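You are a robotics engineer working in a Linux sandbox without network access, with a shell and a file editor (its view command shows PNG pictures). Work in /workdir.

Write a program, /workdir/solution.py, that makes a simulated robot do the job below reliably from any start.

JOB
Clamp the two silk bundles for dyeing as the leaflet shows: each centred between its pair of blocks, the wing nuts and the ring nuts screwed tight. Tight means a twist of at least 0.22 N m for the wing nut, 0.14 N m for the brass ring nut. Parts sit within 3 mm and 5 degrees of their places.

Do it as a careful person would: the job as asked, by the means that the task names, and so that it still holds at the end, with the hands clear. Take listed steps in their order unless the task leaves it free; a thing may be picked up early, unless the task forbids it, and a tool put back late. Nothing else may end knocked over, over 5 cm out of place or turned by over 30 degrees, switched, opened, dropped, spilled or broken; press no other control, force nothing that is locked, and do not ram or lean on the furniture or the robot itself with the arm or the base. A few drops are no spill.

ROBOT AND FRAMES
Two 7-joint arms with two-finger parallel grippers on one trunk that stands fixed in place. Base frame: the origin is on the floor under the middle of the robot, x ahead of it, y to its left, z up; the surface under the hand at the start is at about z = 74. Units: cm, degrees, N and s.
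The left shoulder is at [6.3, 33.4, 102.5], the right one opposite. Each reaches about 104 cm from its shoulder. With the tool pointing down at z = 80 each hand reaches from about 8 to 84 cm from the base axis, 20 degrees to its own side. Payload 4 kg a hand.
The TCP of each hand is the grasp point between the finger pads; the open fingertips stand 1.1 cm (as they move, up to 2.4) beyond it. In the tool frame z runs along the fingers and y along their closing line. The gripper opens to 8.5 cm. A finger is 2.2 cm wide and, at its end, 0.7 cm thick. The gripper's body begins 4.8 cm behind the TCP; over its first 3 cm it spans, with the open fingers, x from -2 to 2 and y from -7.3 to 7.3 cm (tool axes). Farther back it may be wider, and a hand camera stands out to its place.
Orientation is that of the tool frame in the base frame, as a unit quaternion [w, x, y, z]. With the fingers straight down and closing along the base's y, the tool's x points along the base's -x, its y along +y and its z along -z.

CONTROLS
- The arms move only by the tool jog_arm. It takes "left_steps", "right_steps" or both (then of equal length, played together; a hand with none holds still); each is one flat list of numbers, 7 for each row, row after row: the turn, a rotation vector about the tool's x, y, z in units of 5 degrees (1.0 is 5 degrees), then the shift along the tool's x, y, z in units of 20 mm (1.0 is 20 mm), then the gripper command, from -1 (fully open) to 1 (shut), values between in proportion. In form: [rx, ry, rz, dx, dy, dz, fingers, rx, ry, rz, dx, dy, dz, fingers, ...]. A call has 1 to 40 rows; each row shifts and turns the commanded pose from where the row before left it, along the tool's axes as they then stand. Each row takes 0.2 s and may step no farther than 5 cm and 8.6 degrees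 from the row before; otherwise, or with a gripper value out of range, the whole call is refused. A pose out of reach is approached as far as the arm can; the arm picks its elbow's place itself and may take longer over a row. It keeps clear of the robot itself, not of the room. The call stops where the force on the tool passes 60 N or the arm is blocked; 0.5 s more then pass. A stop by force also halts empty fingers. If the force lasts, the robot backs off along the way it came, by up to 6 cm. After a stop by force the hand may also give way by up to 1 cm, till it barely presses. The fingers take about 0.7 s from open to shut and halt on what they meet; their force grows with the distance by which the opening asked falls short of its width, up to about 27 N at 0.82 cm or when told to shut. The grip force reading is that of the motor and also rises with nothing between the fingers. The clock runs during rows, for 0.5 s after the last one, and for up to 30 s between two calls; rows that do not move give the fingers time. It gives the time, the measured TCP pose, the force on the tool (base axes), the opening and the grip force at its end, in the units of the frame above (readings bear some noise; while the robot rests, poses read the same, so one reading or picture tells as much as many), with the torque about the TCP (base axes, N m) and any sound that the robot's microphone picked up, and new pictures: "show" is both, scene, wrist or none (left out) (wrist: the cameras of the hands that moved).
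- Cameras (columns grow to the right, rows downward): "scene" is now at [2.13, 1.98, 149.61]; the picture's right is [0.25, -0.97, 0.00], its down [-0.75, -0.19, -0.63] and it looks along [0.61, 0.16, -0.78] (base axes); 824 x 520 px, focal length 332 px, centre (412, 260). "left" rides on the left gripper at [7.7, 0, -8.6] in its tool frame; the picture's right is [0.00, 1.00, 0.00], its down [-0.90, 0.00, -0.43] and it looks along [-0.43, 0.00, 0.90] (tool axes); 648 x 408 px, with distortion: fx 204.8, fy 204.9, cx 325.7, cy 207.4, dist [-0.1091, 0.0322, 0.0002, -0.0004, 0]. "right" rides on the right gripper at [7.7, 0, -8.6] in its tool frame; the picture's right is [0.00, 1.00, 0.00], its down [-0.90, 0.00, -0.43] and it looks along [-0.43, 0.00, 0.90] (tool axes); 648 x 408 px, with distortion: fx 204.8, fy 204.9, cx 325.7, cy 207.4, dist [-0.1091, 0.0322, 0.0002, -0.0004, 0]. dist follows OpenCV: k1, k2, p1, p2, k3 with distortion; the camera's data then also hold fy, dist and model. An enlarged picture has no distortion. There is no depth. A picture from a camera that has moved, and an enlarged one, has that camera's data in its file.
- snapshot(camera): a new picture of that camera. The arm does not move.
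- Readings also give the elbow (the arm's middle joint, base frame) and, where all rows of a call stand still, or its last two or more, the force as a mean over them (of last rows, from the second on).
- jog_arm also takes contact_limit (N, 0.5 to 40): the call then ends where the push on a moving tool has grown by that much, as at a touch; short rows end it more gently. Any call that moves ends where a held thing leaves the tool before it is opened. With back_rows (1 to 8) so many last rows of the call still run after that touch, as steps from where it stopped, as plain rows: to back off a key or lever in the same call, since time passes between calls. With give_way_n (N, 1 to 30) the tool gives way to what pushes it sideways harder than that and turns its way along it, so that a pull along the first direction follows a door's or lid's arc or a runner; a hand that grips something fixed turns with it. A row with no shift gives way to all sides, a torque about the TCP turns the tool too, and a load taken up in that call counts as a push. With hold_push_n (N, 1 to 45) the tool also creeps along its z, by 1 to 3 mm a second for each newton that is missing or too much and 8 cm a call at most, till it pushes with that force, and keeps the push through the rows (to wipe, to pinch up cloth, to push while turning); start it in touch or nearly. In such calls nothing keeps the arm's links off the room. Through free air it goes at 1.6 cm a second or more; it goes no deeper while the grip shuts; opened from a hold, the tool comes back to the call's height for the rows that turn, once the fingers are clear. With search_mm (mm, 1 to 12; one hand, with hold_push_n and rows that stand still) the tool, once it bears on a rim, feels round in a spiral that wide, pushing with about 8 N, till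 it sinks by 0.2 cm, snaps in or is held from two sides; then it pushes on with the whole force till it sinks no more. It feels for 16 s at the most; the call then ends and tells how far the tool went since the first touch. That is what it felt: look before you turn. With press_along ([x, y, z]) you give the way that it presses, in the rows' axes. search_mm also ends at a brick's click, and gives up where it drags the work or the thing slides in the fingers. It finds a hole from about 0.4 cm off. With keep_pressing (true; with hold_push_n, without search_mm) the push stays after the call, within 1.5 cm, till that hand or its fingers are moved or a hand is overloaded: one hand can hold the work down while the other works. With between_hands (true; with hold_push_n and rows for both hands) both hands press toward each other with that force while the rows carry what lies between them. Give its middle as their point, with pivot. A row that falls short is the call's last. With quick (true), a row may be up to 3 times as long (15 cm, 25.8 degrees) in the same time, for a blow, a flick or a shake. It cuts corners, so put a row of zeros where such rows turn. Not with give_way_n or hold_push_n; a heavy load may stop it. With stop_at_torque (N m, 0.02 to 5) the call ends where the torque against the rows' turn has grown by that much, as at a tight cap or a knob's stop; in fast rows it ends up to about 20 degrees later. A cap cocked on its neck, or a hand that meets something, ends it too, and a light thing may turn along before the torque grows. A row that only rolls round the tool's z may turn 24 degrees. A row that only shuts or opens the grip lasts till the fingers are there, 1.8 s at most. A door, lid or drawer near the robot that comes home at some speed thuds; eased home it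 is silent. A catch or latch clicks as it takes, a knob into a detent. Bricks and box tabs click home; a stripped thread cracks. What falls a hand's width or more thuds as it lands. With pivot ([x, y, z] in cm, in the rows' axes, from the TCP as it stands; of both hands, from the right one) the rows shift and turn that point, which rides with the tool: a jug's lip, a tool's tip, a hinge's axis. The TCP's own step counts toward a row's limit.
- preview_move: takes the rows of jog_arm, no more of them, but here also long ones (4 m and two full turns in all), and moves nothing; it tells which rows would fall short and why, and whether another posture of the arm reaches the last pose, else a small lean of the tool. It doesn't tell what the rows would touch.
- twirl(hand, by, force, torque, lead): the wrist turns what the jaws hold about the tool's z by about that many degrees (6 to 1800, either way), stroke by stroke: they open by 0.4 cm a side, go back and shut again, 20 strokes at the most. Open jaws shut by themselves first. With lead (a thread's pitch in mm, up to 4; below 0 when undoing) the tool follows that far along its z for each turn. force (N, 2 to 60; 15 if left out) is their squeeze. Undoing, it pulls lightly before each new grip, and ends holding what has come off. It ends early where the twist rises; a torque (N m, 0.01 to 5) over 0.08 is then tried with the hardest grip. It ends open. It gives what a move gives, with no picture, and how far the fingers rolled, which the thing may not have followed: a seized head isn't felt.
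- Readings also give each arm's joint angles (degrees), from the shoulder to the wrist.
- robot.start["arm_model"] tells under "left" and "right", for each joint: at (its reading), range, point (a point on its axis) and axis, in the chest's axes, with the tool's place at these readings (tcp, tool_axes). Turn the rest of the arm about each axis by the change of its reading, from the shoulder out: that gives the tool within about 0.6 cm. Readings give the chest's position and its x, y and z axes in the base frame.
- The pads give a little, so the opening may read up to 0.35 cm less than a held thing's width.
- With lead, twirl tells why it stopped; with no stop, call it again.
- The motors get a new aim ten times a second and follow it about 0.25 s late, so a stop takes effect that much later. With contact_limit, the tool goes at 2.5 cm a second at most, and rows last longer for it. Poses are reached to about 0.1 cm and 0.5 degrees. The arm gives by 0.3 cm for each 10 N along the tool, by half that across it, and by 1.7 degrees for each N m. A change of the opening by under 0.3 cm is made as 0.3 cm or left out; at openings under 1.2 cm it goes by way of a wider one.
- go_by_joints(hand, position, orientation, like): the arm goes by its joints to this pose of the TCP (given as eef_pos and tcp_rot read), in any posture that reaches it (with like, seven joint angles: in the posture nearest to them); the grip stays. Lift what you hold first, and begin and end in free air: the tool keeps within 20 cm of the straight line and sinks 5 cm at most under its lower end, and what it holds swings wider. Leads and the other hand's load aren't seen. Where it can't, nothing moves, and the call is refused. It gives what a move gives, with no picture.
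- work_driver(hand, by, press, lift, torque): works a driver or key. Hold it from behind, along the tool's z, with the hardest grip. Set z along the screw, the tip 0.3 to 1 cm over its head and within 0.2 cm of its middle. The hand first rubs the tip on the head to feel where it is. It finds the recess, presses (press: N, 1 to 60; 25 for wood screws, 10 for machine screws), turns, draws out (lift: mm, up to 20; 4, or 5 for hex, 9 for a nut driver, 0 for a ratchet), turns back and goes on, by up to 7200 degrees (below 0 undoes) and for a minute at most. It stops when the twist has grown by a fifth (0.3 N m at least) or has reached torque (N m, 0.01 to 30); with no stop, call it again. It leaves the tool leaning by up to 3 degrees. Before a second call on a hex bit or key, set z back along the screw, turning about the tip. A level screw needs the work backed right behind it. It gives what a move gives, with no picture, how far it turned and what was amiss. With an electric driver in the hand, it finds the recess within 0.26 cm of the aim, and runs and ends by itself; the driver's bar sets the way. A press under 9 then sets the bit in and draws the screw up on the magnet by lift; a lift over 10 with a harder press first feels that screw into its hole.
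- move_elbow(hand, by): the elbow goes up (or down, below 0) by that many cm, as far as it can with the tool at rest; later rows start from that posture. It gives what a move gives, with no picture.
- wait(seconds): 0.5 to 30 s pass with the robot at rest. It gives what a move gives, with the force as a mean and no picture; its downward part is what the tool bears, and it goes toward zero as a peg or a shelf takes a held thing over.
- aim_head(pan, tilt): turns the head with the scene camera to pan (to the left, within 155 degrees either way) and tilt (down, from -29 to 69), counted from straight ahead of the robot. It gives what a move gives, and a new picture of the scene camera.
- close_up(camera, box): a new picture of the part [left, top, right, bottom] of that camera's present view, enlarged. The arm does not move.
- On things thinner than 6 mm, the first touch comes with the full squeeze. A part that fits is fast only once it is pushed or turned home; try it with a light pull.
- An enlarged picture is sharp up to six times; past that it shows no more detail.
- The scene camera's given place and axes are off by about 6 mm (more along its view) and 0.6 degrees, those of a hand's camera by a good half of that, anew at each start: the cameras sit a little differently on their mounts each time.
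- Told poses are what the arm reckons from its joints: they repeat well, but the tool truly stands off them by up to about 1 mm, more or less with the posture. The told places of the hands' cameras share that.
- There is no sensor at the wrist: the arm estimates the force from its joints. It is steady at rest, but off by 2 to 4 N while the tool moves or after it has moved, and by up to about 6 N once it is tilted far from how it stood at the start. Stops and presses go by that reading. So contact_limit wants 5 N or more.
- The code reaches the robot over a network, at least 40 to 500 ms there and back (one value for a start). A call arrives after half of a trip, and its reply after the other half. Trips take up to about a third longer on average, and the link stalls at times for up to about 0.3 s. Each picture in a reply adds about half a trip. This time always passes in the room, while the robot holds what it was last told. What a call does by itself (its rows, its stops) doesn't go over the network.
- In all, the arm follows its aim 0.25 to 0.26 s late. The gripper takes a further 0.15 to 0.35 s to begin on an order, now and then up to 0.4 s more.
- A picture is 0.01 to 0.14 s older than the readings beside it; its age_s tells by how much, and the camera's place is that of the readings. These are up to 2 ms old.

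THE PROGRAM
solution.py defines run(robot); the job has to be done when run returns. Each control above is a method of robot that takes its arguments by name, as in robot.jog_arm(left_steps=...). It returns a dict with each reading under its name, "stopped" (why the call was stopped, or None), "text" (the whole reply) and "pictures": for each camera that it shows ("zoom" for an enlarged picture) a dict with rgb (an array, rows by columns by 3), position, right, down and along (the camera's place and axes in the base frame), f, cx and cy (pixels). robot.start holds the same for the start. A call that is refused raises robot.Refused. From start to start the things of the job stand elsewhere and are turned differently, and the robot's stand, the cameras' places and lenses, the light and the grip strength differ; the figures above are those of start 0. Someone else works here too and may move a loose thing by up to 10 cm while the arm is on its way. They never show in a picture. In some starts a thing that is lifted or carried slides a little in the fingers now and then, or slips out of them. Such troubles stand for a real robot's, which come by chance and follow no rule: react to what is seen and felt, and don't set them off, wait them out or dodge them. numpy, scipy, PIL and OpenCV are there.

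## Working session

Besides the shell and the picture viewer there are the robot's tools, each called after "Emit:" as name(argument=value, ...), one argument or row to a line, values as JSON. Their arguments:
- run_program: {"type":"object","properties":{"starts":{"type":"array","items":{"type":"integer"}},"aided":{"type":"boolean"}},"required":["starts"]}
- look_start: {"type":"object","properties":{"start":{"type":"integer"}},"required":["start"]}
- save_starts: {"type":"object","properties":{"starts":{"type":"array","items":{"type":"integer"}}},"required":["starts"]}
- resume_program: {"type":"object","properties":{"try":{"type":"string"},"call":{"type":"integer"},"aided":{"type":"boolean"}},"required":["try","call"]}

Start 0 reads:
time_s: 0.0
left_eef_pos: [47.85, 38.58, 105.74]
left_tcp_rot: [0.0, 0.0, 1.0, 0.0]
left_force: [0.0, 0.0, 0.0]
left_moment: [0.0, 0.0, 0.0]
left_gripper_width: 8.51
left_grasp_force: 0.1
left_joint angles: [38.1, 25.3, 69.8, 87.3, -23.8, 84.0, -147.6]
left_elbow: [21.2, 22.31, 140.32]
right_eef_pos: [52.16, -15.16, 102.65]
right_tcp_rot: [0.0, -0.001, 1.0, 0.002]
right_force: [0.0, 0.0, 0.0]
right_moment: [0.0, 0.0, 0.0]
right_gripper_width: 8.51
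right_grasp_force: 0.2
right_joint angles: [-2.2, 31.8, -40.4, 74.7, 20.1, 80.6, 143.0]
right_elbow: [27.8, -34.49, 138.49]
chest position: [-0.01, 0.0, 102.49]
chest axes: [[1.0, 0.0004, 0.0], [-0.0004, 1.0, 0.0], [0.0, 0.0, 1.0]]
head pan, tilt: [14.4, 51.0]
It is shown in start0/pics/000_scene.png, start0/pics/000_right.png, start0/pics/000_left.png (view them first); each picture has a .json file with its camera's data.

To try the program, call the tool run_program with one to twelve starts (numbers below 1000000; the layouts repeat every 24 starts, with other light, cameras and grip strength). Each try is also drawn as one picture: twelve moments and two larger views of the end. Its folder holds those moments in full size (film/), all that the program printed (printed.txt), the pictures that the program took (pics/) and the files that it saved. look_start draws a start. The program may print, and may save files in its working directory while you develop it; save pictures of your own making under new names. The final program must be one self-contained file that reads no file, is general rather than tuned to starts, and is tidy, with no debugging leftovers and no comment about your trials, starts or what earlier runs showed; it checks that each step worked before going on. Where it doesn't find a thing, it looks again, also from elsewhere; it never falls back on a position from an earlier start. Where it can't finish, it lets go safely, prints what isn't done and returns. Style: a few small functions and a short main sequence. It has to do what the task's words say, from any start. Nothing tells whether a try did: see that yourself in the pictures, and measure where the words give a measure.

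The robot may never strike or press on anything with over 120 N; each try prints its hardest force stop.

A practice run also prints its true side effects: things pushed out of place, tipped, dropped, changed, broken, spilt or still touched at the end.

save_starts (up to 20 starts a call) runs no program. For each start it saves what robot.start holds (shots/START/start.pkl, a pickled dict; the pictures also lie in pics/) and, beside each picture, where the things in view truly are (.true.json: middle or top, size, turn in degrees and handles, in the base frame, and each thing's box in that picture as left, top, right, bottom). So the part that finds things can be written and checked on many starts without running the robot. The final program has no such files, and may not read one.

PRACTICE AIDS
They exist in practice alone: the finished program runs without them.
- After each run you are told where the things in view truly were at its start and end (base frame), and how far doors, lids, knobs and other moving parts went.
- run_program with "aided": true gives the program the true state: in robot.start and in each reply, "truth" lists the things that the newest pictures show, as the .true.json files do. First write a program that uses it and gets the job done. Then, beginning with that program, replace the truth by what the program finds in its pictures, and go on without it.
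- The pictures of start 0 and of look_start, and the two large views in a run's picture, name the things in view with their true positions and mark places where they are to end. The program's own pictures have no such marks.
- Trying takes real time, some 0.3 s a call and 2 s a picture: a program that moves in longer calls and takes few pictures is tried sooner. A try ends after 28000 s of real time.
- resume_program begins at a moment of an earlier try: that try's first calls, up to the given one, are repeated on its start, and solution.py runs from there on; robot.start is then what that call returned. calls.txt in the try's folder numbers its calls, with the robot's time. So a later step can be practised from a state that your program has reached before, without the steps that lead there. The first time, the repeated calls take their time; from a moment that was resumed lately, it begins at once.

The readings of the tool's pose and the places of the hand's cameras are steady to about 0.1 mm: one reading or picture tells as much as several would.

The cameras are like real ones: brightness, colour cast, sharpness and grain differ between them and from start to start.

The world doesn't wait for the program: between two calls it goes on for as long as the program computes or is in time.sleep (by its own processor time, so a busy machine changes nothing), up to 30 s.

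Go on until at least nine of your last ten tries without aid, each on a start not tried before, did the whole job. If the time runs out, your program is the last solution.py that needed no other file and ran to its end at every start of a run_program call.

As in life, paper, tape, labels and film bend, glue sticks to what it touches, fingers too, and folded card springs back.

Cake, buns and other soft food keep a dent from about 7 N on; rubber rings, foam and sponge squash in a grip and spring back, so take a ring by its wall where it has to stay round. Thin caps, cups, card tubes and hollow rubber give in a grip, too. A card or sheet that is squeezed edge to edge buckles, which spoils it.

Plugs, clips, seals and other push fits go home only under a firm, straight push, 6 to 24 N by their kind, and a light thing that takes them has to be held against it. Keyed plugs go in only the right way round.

```bash
cd /workdir && ls -laR . | head -50 && cat start0/pics/*.json; nproc; free -g; python3 -c "import cv2, scipy, numpy; print(cv2.__version__, scipy.__version__, numpy.__version__)"
```

```text
.:
total 16
drwxr-xr-x  4 agent agent 4096 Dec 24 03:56 .
drwxr-xr-x 22 root  root  4096 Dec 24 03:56 ..
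drwxr-xr-x  2 agent agent 4096 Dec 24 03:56 pics
drwxr-xr-x  3 agent agent 4096 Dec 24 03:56 start0

./pics:
total 8
drwxr-xr-x 2 agent agent 4096 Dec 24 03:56 .
drwxr-xr-x 4 agent agent 4096 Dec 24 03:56 ..

./start0:
total 12
drwxr-xr-x 3 agent agent 4096 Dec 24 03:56 .
drwxr-xr-x 4 agent agent 4096 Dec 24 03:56 ..
drwxr-xr-x 2 agent agent 4096 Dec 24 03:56 pics

./start0/pics:
total 1440
drwxr-xr-x 2 agent agent   4096 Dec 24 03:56 .
drwxr-xr-x 3 agent agent   4096 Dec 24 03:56 ..
-rw-r--r-- 1 agent agent    274 Jan  1  1970 000_left.json
-rw-r--r-- 1 agent agent 373748 Jan  1  1970 000_left.png
-rw-r--r-- 1 agent agent    273 Jan  1  1970 000_right.json
-rw-r--r-- 1 agent agent 389146 Jan  1  1970 000_right.png
-rw-r--r-- 1 agent agent    193 Jan  1  1970 000_scene.json
-rw-r--r-- 1 agent agent 680228 Jan  1  1970 000_scene.png
{"position": [40.11, 38.64, 114.32], "right": [0.0012, 1.0, -0.0003], "down": [0.9025, -0.0008, 0.4306], "along": [0.4306, -0.0008, -0.9025], "f": 204.8, "cx": 325.7, "cy": 207.4, "fy": 204.9, "dist": [-0.1091, 0.0322, 0.0002, -0.0004, 0], "model": "radial", "age_s": 0.049}{"position": [44.52, -15.28, 111.25], "right": [0.0001, 1.0, 0.0024], "down": [0.9025, -0.0011, 0.4305], "along": [0.4305, 0.0021, -0.9025], "f": 204.8, "cx": 325.7, "cy": 207.4, "fy": 204.9, "dist": [-0.1091, 0.0322, 0.0002, -0.0004, 0], "model": "radial", "age_s": 0.044}{"position": [2.13, 1.98, 149.61], "right": [0.2484, -0.9686, 0.0], "down": [-0.7524, -0.193, -0.6298], "along": [0.6101, 0.1565, -0.7767], "f": 331.8, "cx": 412.0, "cy": 260.0, "age_s": 0.032}2
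               total        used        free      shared  buff/cache   available
Mem:               3           0           3           0           0           3
Swap:              0           0           0
4.12.0 1.16.1 2.3.5
```

View /workdir/start0/pics/000_scene.png

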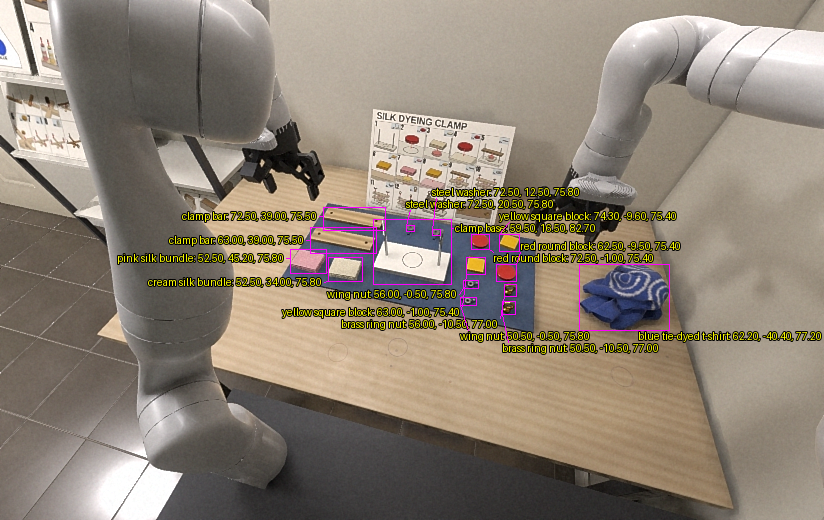

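View /workdir/start0/pics/000_right.png

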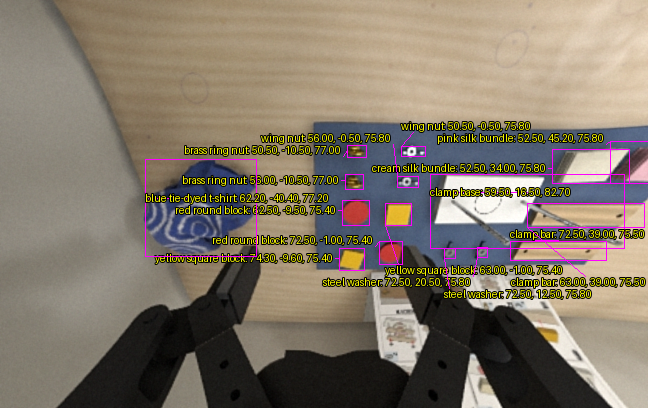

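View /workdir/start0/pics/000_left.png

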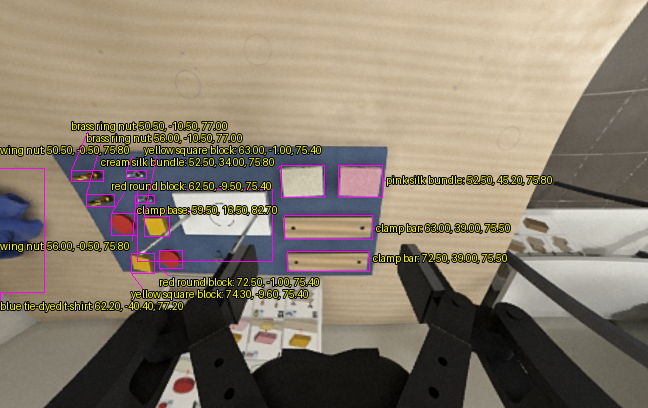

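```bash
cd /workdir && cat > solution.py <<'E'
from PIL import Image
def run(robot):
    print({k:(v if k not in('pictures',) else list(v)) for k,v in robot.start.items()})
    for i,b in enumerate([[360,100,525,230],[365,105,445,165],[440,115,520,175],[365,145,445,205],[440,155,520,215],[360,175,440,235],[435,180,515,240],[370,215,460,290],[455,225,535,320],[280,200,390,290]]):
        r=robot.close_up(camera='scene',box=b)
    print(r['text'])
    print({k:v for k,v in r['pictures']['zoom'].items() if k!='rgb'}, r['pictures']['zoom']['rgb'].shape)
E
```

```text
(no output)
```

Emit:
run_program(
  starts=[0],
  aided=true,
)

```text
start 0: the program ran to its end; ended at 6 s after 10 calls; force stops 0; side effects: none; picture: runs/001_start0/film.png
truly, at the start (base frame, cm): clamp base middle [59.5, 16.5, 82.7], turned -90.0 degrees; red round block middle [72.5, -1.0, 75.4], turned 90.0 degrees; red round block middle [62.5, -9.5, 75.4], turned 121.0 degrees; cream silk bundle middle [52.5, 34.0, 75.8], turned 93.0 degrees; clamp bar middle [72.5, 39.0, 75.5], turned 90.0 degrees; yellow square block middle [74.3, -9.6, 75.4], turned 76.0 degrees; yellow square block middle [63.0, -1.0, 75.4], turned 90.0 degrees; pink silk bundle middle [52.5, 45.2, 75.8], turned 88.0 degrees; clamp bar middle [63.0, 39.0, 75.5], turned 90.0 degrees; steel washer middle [72.5, 20.5, 75.8], turned 90.0 degrees; steel washer middle [72.5, 12.5, 75.8], turned 90.0 degrees; wing nut middle [56.0, -0.5, 75.8], turned 90.0 degrees; brass ring nut middle [56.0, -10.5, 77.0], turned 90.0 degrees; wing nut middle [50.5, -0.5, 75.8], turned 90.0 degrees; brass ring nut middle [50.5, -10.5, 77.0], turned 90.0 degrees; blue tie-dyed t-shirt middle [62.2, -40.4, 77.2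], its own corners (two of the hem, then the upper outer ends) [[70.1, -39.9, 74.1], [62.9, -40.8, 74.1], [57.3, -30.6, 74.1], [67.7, -48.1, 74.1]], the middle of its top edge [53.8, -38.2, 74.5], 20% lying open
truly, at the end (base frame, cm): clamp base middle [59.5, 16.5, 82.7], turned -90.0 degrees; red round block middle [72.5, -1.0, 75.4], turned 90.0 degrees; red round block middle [62.5, -9.5, 75.4], turned 121.0 degrees; cream silk bundle middle [52.5, 34.0, 75.8], turned 93.0 degrees; clamp bar middle [72.5, 39.0, 75.5], turned 90.0 degrees; yellow square block middle [74.3, -9.6, 75.4], turned 76.0 degrees; yellow square block middle [63.0, -1.0, 75.4], turned 90.0 degrees; pink silk bundle middle [52.5, 45.2, 75.8], turned 88.0 degrees; clamp bar middle [63.0, 39.0, 75.5], turned 90.0 degrees; steel washer middle [72.5, 20.5, 75.8], turned 90.0 degrees; steel washer middle [72.5, 12.5, 75.8], turned 90.0 degrees; wing nut middle [56.0, -0.5, 75.8], turned 90.0 degrees; brass ring nut middle [56.0, -10.5, 77.0], turned 90.0 degrees; wing nut middle [50.5, -0.5, 75.8], turned 90.0 degrees; brass ring nut middle [50.5, -10.5, 77.0], turned 90.0 degrees; blue tie-dyed t-shirt middle [62.2, -40.4, 77.2], its own corners (two of the hem, then the upper outer ends) [[70.1, -39.9, 74.1], [62.9, -40.8, 74.1], [57.3, -30.6, 74.1], [67.7, -48.1, 74.1]], the middle of its top edge [53.8, -38.2, 74.5], 20% lying open
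ring nut', 'centre': [56.0, -10.5, 77.0], 'size': [3.3, 1.9, 4.2], 'yaw': 90.0, 'tilt': 0, 'foot_top_z': [74.9, 79.1]}, {'name': 'wing nut', 'centre': [50.5, -0.5, 75.8], 'size': [4.0, 1.6, 1.9], 'yaw': 90.0, 'tilt': 0, 'foot_top_z': [74.9, 76.8]}, {'name': 'brass ring nut', 'centre': [50.5, -10.5, 77.0], 'size': [3.3, 1.9, 4.2], 'yaw': 90.0, 'tilt': 0, 'foot_top_z': [74.9, 79.1]}, {'name': 'blue tie-dyed t-shirt', 'centre': [62.2, -40.4, 77.2], 'corners': [[52.3, -37.0, 74.2], [69.3, -50.3, 74.4], [72.3, -45.5, 74.4], [57.5, -28.7, 74.8]], 'top_z': 85.1, 'own_corners': [[70.1, -39.9, 74.1], [62.9, -40.8, 74.1], [57.3, -30.6, 74.1], [67.7, -48.1, 74.1]], 'lies_open': 0.2, 'neck': [53.8, -38.2, 74.5]}], 'pictures': ['scene', 'right', 'left'], 'arm_model': {'left': {'at': [38.08, 25.32, 69.81, 87.31, -23.78, 83.96, -147.55], 'range': [[-175.0, 175.0], [-126.0, 126.0], [-175.0, 175.0], [2.0, 145.0], [-175.0, 175.0], [-117.0, 117.0], [-175.0, 175.0]], 'point': [[6.0, 33.0, -12.84], [6.33, 33.42, 0.0], [13.81, 28.38, 19.02], [21.18, 22.32, 37.78], [38.96, 32.93, 35.33], [47.86, 38.57, 34.22], [47.87, 38.56, 17.48]], 'axis': [[0.0, 0.0, -1.0], [0.6167, 0.7872, 0.0], [0.3366, -0.2637, 0.904], [-0.455, 0.7949, 0.4013], [0.8393, 0.5335, -0.105], [-0.5364, 0.844, 0.0003], [0.0, 0.0003, -1.0]], 'slides': [False, False, False, False, False, False, False], 'tcp': [47.87, 38.57, 3.27], 'tool_axes': [[-1.0, 0.0002, 0.0], [0.0002, 1.0, 0.0003], [0.0, 0.0003, -1.0]]}, 'right': {'at': [-2.19, 31.78, -40.4, 74.65, 20.11, 80.6, 142.96], 'range': [[-175.0, 175.0], [-126.0, 126.0], [-175.0, 175.0], [2.0, 145.0], [-175.0, 175.0], [-117.0, 117.0], [-175.0, 175.0]], 'point': [[6.0, -33.0, -12.84], [5.98, -33.54, 0.0], [17.03, -34.6, 17.88], [27.77, -34.52, 35.98], [43.84, -21.61, 32.83], [52.17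, -15.29, 31.11], [52.15, -15.23, 14.37]], 'axis': [[0.0, 0.0, 1.0], [0.0381, 0.9993, 0.0], [-0.5263, 0.0201, -0.85], [-0.5215, 0.782, 0.3414], [-0.787, -0.5954, 0.1618], [-0.6031, 0.7977, 0.0023], [0.0001, -0.0028, 1.0]], 'slides': [False, False, False, False, False, False, False], 'tcp': [52.15, -15.19, 0.16], 'tool_axes': [[-1.0, -0.0009, 0.0001], [-0.0009, 1.0, 0.0028], [-0.0001, 0.0028, -1.0]]}}}
5.78 times; it has an f, cx and cy of its own
{'position': array([  2.13,   1.98, 149.61]), 'right': array([ 0.2481, -0.9687,  0.    ]), 'down': array([-0.7525, -0.1927, -0.6298]), 'along': array([ 0.6101,  0.1562, -0.7767]), 'f': 1916.9, 'cx': 856.9, 'cy': 346.7, 'age_s': 0.021} (520, 824, 3)
```

Emit:
save_starts(
  starts=[0,1,2,3,4,5,6,7,8,9,10,11],
)

```text
shots/0: start.pkl, pics/000_scene.true.json, pics/000_right.true.json, pics/000_left.true.json
shots/1: start.pkl, pics/000_scene.true.json, pics/000_right.true.json, pics/000_left.true.json
shots/2: start.pkl, pics/000_scene.true.json, pics/000_right.true.json, pics/000_left.true.json
shots/3: start.pkl, pics/000_scene.true.json, pics/000_right.true.json, pics/000_left.true.json
shots/4: start.pkl, pics/000_scene.true.json, pics/000_right.true.json, pics/000_left.true.json
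shots/5: start.pkl, pics/000_scene.true.json, pics/000_right.true.json, pics/000_left.true.json
shots/6: start.pkl, pics/000_scene.true.json, pics/000_right.true.json, pics/000_left.true.json
shots/7: start.pkl, pics/000_scene.true.json, pics/000_right.true.json, pics/000_left.true.json
shots/8: start.pkl, pics/000_scene.true.json, pics/000_right.true.json, pics/000_left.true.json
shots/9: start.pkl, pics/000_scene.true.json, pics/000_right.true.json, pics/000_left.true.json
shots/10: start.pkl, pics/000_scene.true.json, pics/000_right.true.json, pics/000_left.true.json
shots/11: start.pkl, pics/000_scene.true.json, pics/000_right.true.json, pics/000_left.true.json
```

```bash
cd /workdir && ls -R runs/001_start0 | head -70; cat runs/001_start0/printed.txt | head -c 5000; echo; cat shots/0/pics/000_scene.true.json | head -c 4000; cat runs/001_start0/calls.txt
```

```text
runs/001_start0:
calls.txt
film
film.png
pics
printed.txt
solution.py

runs/001_start0/film:
00_0s.png
01_0s.png
02_0s.png
03_5s.png
04_5s.png
05_5s.png
06_5s.png
07_5s.png
08_5s.png
09_6s.png
10_6s.png
11_6s.png

runs/001_start0/pics:
000_left.json
000_left.png
000_right.json
000_right.png
000_scene.json
000_scene.png
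001_zoom.json
001_zoom.png
002_zoom.json
002_zoom.png
003_zoom.json
003_zoom.png
004_zoom.json
004_zoom.png
005_zoom.json
005_zoom.png
006_zoom.json
006_zoom.png
007_zoom.json
007_zoom.png
008_zoom.json
008_zoom.png
009_zoom.json
009_zoom.png
010_zoom.json
010_zoom.png
{'stopped': None, 'text': 'time_s: 0.0\nleft_eef_pos: [47.85, 38.58, 105.74]\nleft_tcp_rot: [0.0, 0.0, 1.0, 0.0]\nleft_force: [0.0, 0.0, 0.0]\nleft_moment: [0.0, 0.0, 0.0]\nleft_gripper_width: 8.51\nleft_grasp_force: 0.1\nleft_joint angles: [38.1, 25.3, 69.8, 87.3, -23.8, 84.0, -147.6]\nleft_elbow: [21.2, 22.31, 140.32]\nright_eef_pos: [52.16, -15.16, 102.65]\nright_tcp_rot: [0.0, -0.001, 1.0, 0.002]\nright_force: [0.0, 0.0, 0.0]\nright_moment: [0.0, 0.0, 0.0]\nright_gripper_width: 8.51\nright_grasp_force: 0.2\nright_joint angles: [-2.2, 31.8, -40.4, 74.7, 20.1, 80.6, 143.0]\nright_elbow: [27.8, -34.49, 138.49]\nchest position: [-0.01, 0.0, 102.49]\nchest axes: [[1.0, 0.0004, 0.0], [-0.0004, 1.0, 0.0], [0.0, 0.0, 1.0]]\nhead pan, tilt: [14.4, 51.0]', 'time_s': 0.0, 'left_eef_pos': [47.85, 38.58, 105.74], 'left_tcp_rot': [0.0, 0.0, 1.0, 0.0], 'left_force': [0.0, 0.0, 0.0], 'left_moment': [0.0, 0.0, 0.0], 'left_gripper_width': 8.51, 'left_grasp_force': 0.1, 'left_joint angles': [38.1, 25.3, 69.8, 87.3, -23.8, 84.0, -147.6], 'left_elbow': [21.2, 22.31, 140.32], 'right_eef_pos': [52.16, -15.16, 102.65], 'right_tcp_rot': [0.0, -0.001, 1.0, 0.002], 'right_force': [0.0, 0.0, 0.0], 'right_moment': [0.0, 0.0, 0.0], 'right_gripper_width': 8.51, 'right_grasp_force': 0.2, 'right_joint angles': [-2.2, 31.8, -40.4, 74.7, 20.1, 80.6, 143.0], 'right_elbow': [27.8, -34.49, 138.49], 'chest position': [-0.01, 0.0, 102.49], 'chest axes': [[1.0, 0.0004, 0.0], [-0.0004, 1.0, 0.0], [0.0, 0.0, 1.0]], 'head pan, tilt': [14.4, 51.0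], 'truth': [{'name': 'clamp base', 'centre': [59.5, 16.5, 82.7], 'size': [20.0, 10.0, 15.6], 'yaw': -90.0, 'tilt': 0, 'foot_top_z': [74.9, 90.5]}, {'name': 'red round block', 'centre': [72.5, -1.0, 75.4], 'size': [5.2, 5.2, 1.0], 'yaw': 90.0, 'tilt': 0, 'foot_top_z': [74.9, 75.9]}, {'name': 'red round block', 'centre': [62.5, -9.5, 75.4], 'size': [5.2, 5.2, 1.0], 'yaw': 121.0, 'tilt': 0, 'foot_top_z': [74.9, 75.9]}, {'name': 'cream silk bundle', 'centre': [52.5, 34.0, 75.8], 'size': [8.0, 5.7, 1.8], 'yaw': 93.0, 'tilt': 0, 'foot_top_z': [74.9, 76.7]}, {'name': 'clamp bar', 'centre': [72.5, 39.0, 75.5], 'size': [19.0, 5.0, 1.2], 'yaw': 90.0, 'tilt': 0, 'foot_top_z': [74.9, 76.1]}, {'name': 'yellow square block', 'centre': [74.3, -9.6, 75.4], 'size': [4.6, 4.6, 1.0], 'yaw': 76.0, 'tilt': 0, 'foot_top_z': [74.9, 75.9]}, {'name': 'yellow square block', 'centre': [63.0, -1.0, 75.4], 'size': [4.6, 4.6, 1.0], 'yaw': 90.0, 'tilt': 0, 'foot_top_z': [74.9, 75.9]}, {'name': 'pink silk bundle', 'centre': [52.5, 45.2, 75.8], 'size': [8.0, 5.7, 1.8], 'yaw': 88.0, 'tilt': 0, 'foot_top_z': [74.9, 76.7]}, {'name': 'clamp bar', 'centre': [63.0, 39.0, 75.5], 'size': [19.0, 5.0, 1.2], 'yaw': 90.0, 'tilt': 0, 'foot_top_z': [74.9, 76.1]}, {'name': 'steel washer', 'centre': [72.5, 20.5, 75.8], 'size': [2.4, 2.4, 0.3], 'yaw': 90.0, 'tilt': 0, 'foot_top_z': [75.7, 76.0]}, {'name': 'steel washer', 'centre': [72.5, 12.5, 75.8], 'size': [2.4, 2.4, 0.3], 'yaw': 90.0, 'tilt': 0, 'foot_top_z': [75.7, 76.0]}, {'name': 'wing nut', 'centre': [56.0, -0.5, 75.8], 'size': [4.0, 1.6, 1.9], 'yaw': 90.0, 'tilt': 0, 'foot_top_z': [74.9, 76.8]}, {'name': 'brass ring nut', 'centre': [56.0, -10.5, 77.0], 'size': [3.3, 1.9, 4.2], 'yaw': 90.0, 'tilt': 0, 'foot_top_z': [74.9, 79.1]}, {'name': 'wing nut', 'centre': [50.5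, -0.5, 75.8], 'size': [4.0, 1.6, 1.9], 'yaw': 90.0, 'tilt': 0, 'foot_top_z': [74.9, 76.8]}, {'name': 'brass ring nut', 'centre': [50.5, -10.5, 77.0], 'size': [3.3, 1.9, 4.2], 'yaw': 90.0, 'tilt': 0, 'foot_top_z': [74.9, 79.1]}, {'name': 'blue tie-dyed t-shirt', 'centre': [62.2, -40.4, 77.2], 'corners': [[52.3, -37.0, 74.2], [69.3, -50.3, 74.4], [72.3, -45.5, 74.4], [57.5, -28.7, 74.8]], 'top_z': 85.1, 'own_corners': [[70.1, -39.9, 74.1], [62.9, -40.8, 74.1], [57.3, -30.6, 74.1], [67.7, -48.1, 74.1]], 'lies_open': 0.2, 'neck': [53.8, -38.2, 74.5]}], 'pictures': ['scene', 'right', 'left'], 'arm_model': {'left': {'at': [38.08, 25.32, 69.81, 87.31, -23.78, 83.96, -147.55], 'range': [[-175.0, 175.0], [-126.0, 126.0], [-175.0, 175.0], [2.0, 145.0], [-175.0, 175.0], [-117.0, 117.0], [-175.0, 175.0]], 'point': [[6.0, 33.0, -12.84], [6.33, 33.42, 0.0], [13.81, 28.38, 19.02], [21.18, 22.32, 37.78], [38.96, 32.93, 35.33], [47.86, 38.57, 34.22], [47.87, 38.56, 17.48]], 'axis': [[0.0, 0.0, -1.0], [0.6167, 0.7872, 0.0], [0.3366, -0.2637, 0.904], [-0.455, 0.7949, 0.4013], [0.8393, 0.5335, -0.105], [-0.5364, 0.844, 0.0003], [0.0, 0.0003, -1.0]], 'slides': [False, False, False, False, False, False, False], 'tcp': [47.87, 38.57, 3.27], 'tool_axes': [[-1.0, 0.0002, 0.0], [0.0002, 1.0, 0.0003], [0.0, 0.0003, -1.0]]}, 'right': {'at': [-2.19, 31.78, -40.4, 74.65, 20.11, 80.6, 142.96], 'range': [[-175.0, 175.0], [-126.0, 126.0], [-175.0, 175.0], [2.0, 145.0], [-175.0, 175.0], [-117.0, 117.0], [-175.0, 175.0]], 'point': [[6.0, -33.0, -12.84], [5.98, -33.54, 0.0], [17.03, -34.6, 17.88], [27.77, -34.52, 35.98], [43.84, -21.61, 32.83], [52.17, -15.29, 31.11], [5
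{"time_s": 0.0, "things": [{"name": "clamp base", "centre": [59.5, 16.5, 82.7], "size": [20.0, 10.0, 15.6], "yaw": -90.0, "tilt": 0, "foot_top_z": [74.9, 90.5], "box": [373, 219, 451, 284]}, {"name": "red round block", "centre": [72.5, -1.0, 75.4], "size": [5.2, 5.2, 1.0], "yaw": 90.0, "tilt": 0, "foot_top_z": [74.9, 75.9], "box": [471, 234, 489, 249]}, {"name": "red round block", "centre": [62.5, -9.5, 75.4], "size": [5.2, 5.2, 1.0], "yaw": 121.0, "tilt": 0, "foot_top_z": [74.9, 75.9], "box": [496, 264, 516, 281]}, {"name": "cream silk bundle", "centre": [52.5, 34.0, 75.8], "size": [8.0, 5.7, 1.8], "yaw": 93.0, "tilt": 0, "foot_top_z": [74.9, 76.7], "box": [328, 257, 362, 281]}, {"name": "clamp bar", "centre": [72.5, 39.0, 75.5], "size": [19.0, 5.0, 1.2], "yaw": 90.0, "tilt": 0, "foot_top_z": [74.9, 76.1], "box": [323, 207, 385, 230]}, {"name": "yellow square block", "centre": [74.3, -9.6, 75.4], "size": [4.6, 4.6, 1.0], "yaw": 76.0, "tilt": 0, "foot_top_z": [74.9, 75.9], "box": [499, 234, 519, 251]}, {"name": "yellow square block", "centre": [63.0, -1.0, 75.4], "size": [4.6, 4.6, 1.0], "yaw": 90.0, "tilt": 0, "foot_top_z": [74.9, 75.9], "box": [466, 257, 485, 274]}, {"name": "pink silk bundle", "centre": [52.5, 45.2, 75.8], "size": [8.0, 5.7, 1.8], "yaw": 88.0, "tilt": 0, "foot_top_z": [74.9, 76.7], "box": [290, 249, 326, 273]}, {"name": "clamp bar", "centre": [63.0, 39.0, 75.5], "size": [19.0, 5.0, 1.2], "yaw": 90.0, "tilt": 0, "foot_top_z": [74.9, 76.1], "box": [310, 227, 376, 253]}, {"name": "steel washer", "centre": [72.5, 20.5, 75.8], "size": [2.4, 2.4, 0.3], "yaw": 90.0, "tilt": 0, "foot_top_z": [75.7, 76.0], "box": [406, 225, 414, 231]}, {"name": "steel washer", "centre": [72.5, 12.5, 75.8], "size": [2.4, 2.4, 0.3], "yaw": 90.0, "tilt": 0, "foot_top_z": [75.7, 76.0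], "box": [432, 229, 440, 235]}, {"name": "wing nut", "centre": [56.0, -0.5, 75.8], "size": [4.0, 1.6, 1.9], "yaw": 90.0, "tilt": 0, "foot_top_z": [74.9, 76.8], "box": [463, 280, 478, 288]}, {"name": "brass ring nut", "centre": [56.0, -10.5, 77.0], "size": [3.3, 1.9, 4.2], "yaw": 90.0, "tilt": 0, "foot_top_z": [74.9, 79.1], "box": [504, 284, 516, 296]}, {"name": "wing nut", "centre": [50.5, -0.5, 75.8], "size": [4.0, 1.6, 1.9], "yaw": 90.0, "tilt": 0, "foot_top_z": [74.9, 76.8], "box": [460, 297, 476, 305]}, {"name": "brass ring nut", "centre": [50.5, -10.5, 77.0], "size": [3.3, 1.9, 4.2], "yaw": 90.0, "tilt": 0, "foot_top_z": [74.9, 79.1], "box": [502, 301, 515, 314]}, {"name": "blue tie-dyed t-shirt", "centre": [62.2, -40.4, 77.2], "corners": [[52.3, -37.0, 74.2], [69.3, -50.3, 74.4], [72.3, -45.5, 74.4], [57.5, -28.7, 74.8]], "top_z": 85.1, "own_corners": [[70.1, -39.9, 74.1], [62.9, -40.8, 74.1], [57.3, -30.6, 74.1], [67.7, -48.1, 74.1]], "lies_open": 0.2, "neck": [53.8, -38.2, 74.5], "box": [579, 264, 669, 330]}]}1 0.2 s close_up
2 0.8 s close_up
3 1.2 s close_up
4 1.8 s close_up
5 2.3 s close_up
6 3.1 s close_up
7 3.6 s close_up
8 4.2 s close_up
9 4.7 s close_up
10 5.2 s close_up
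```

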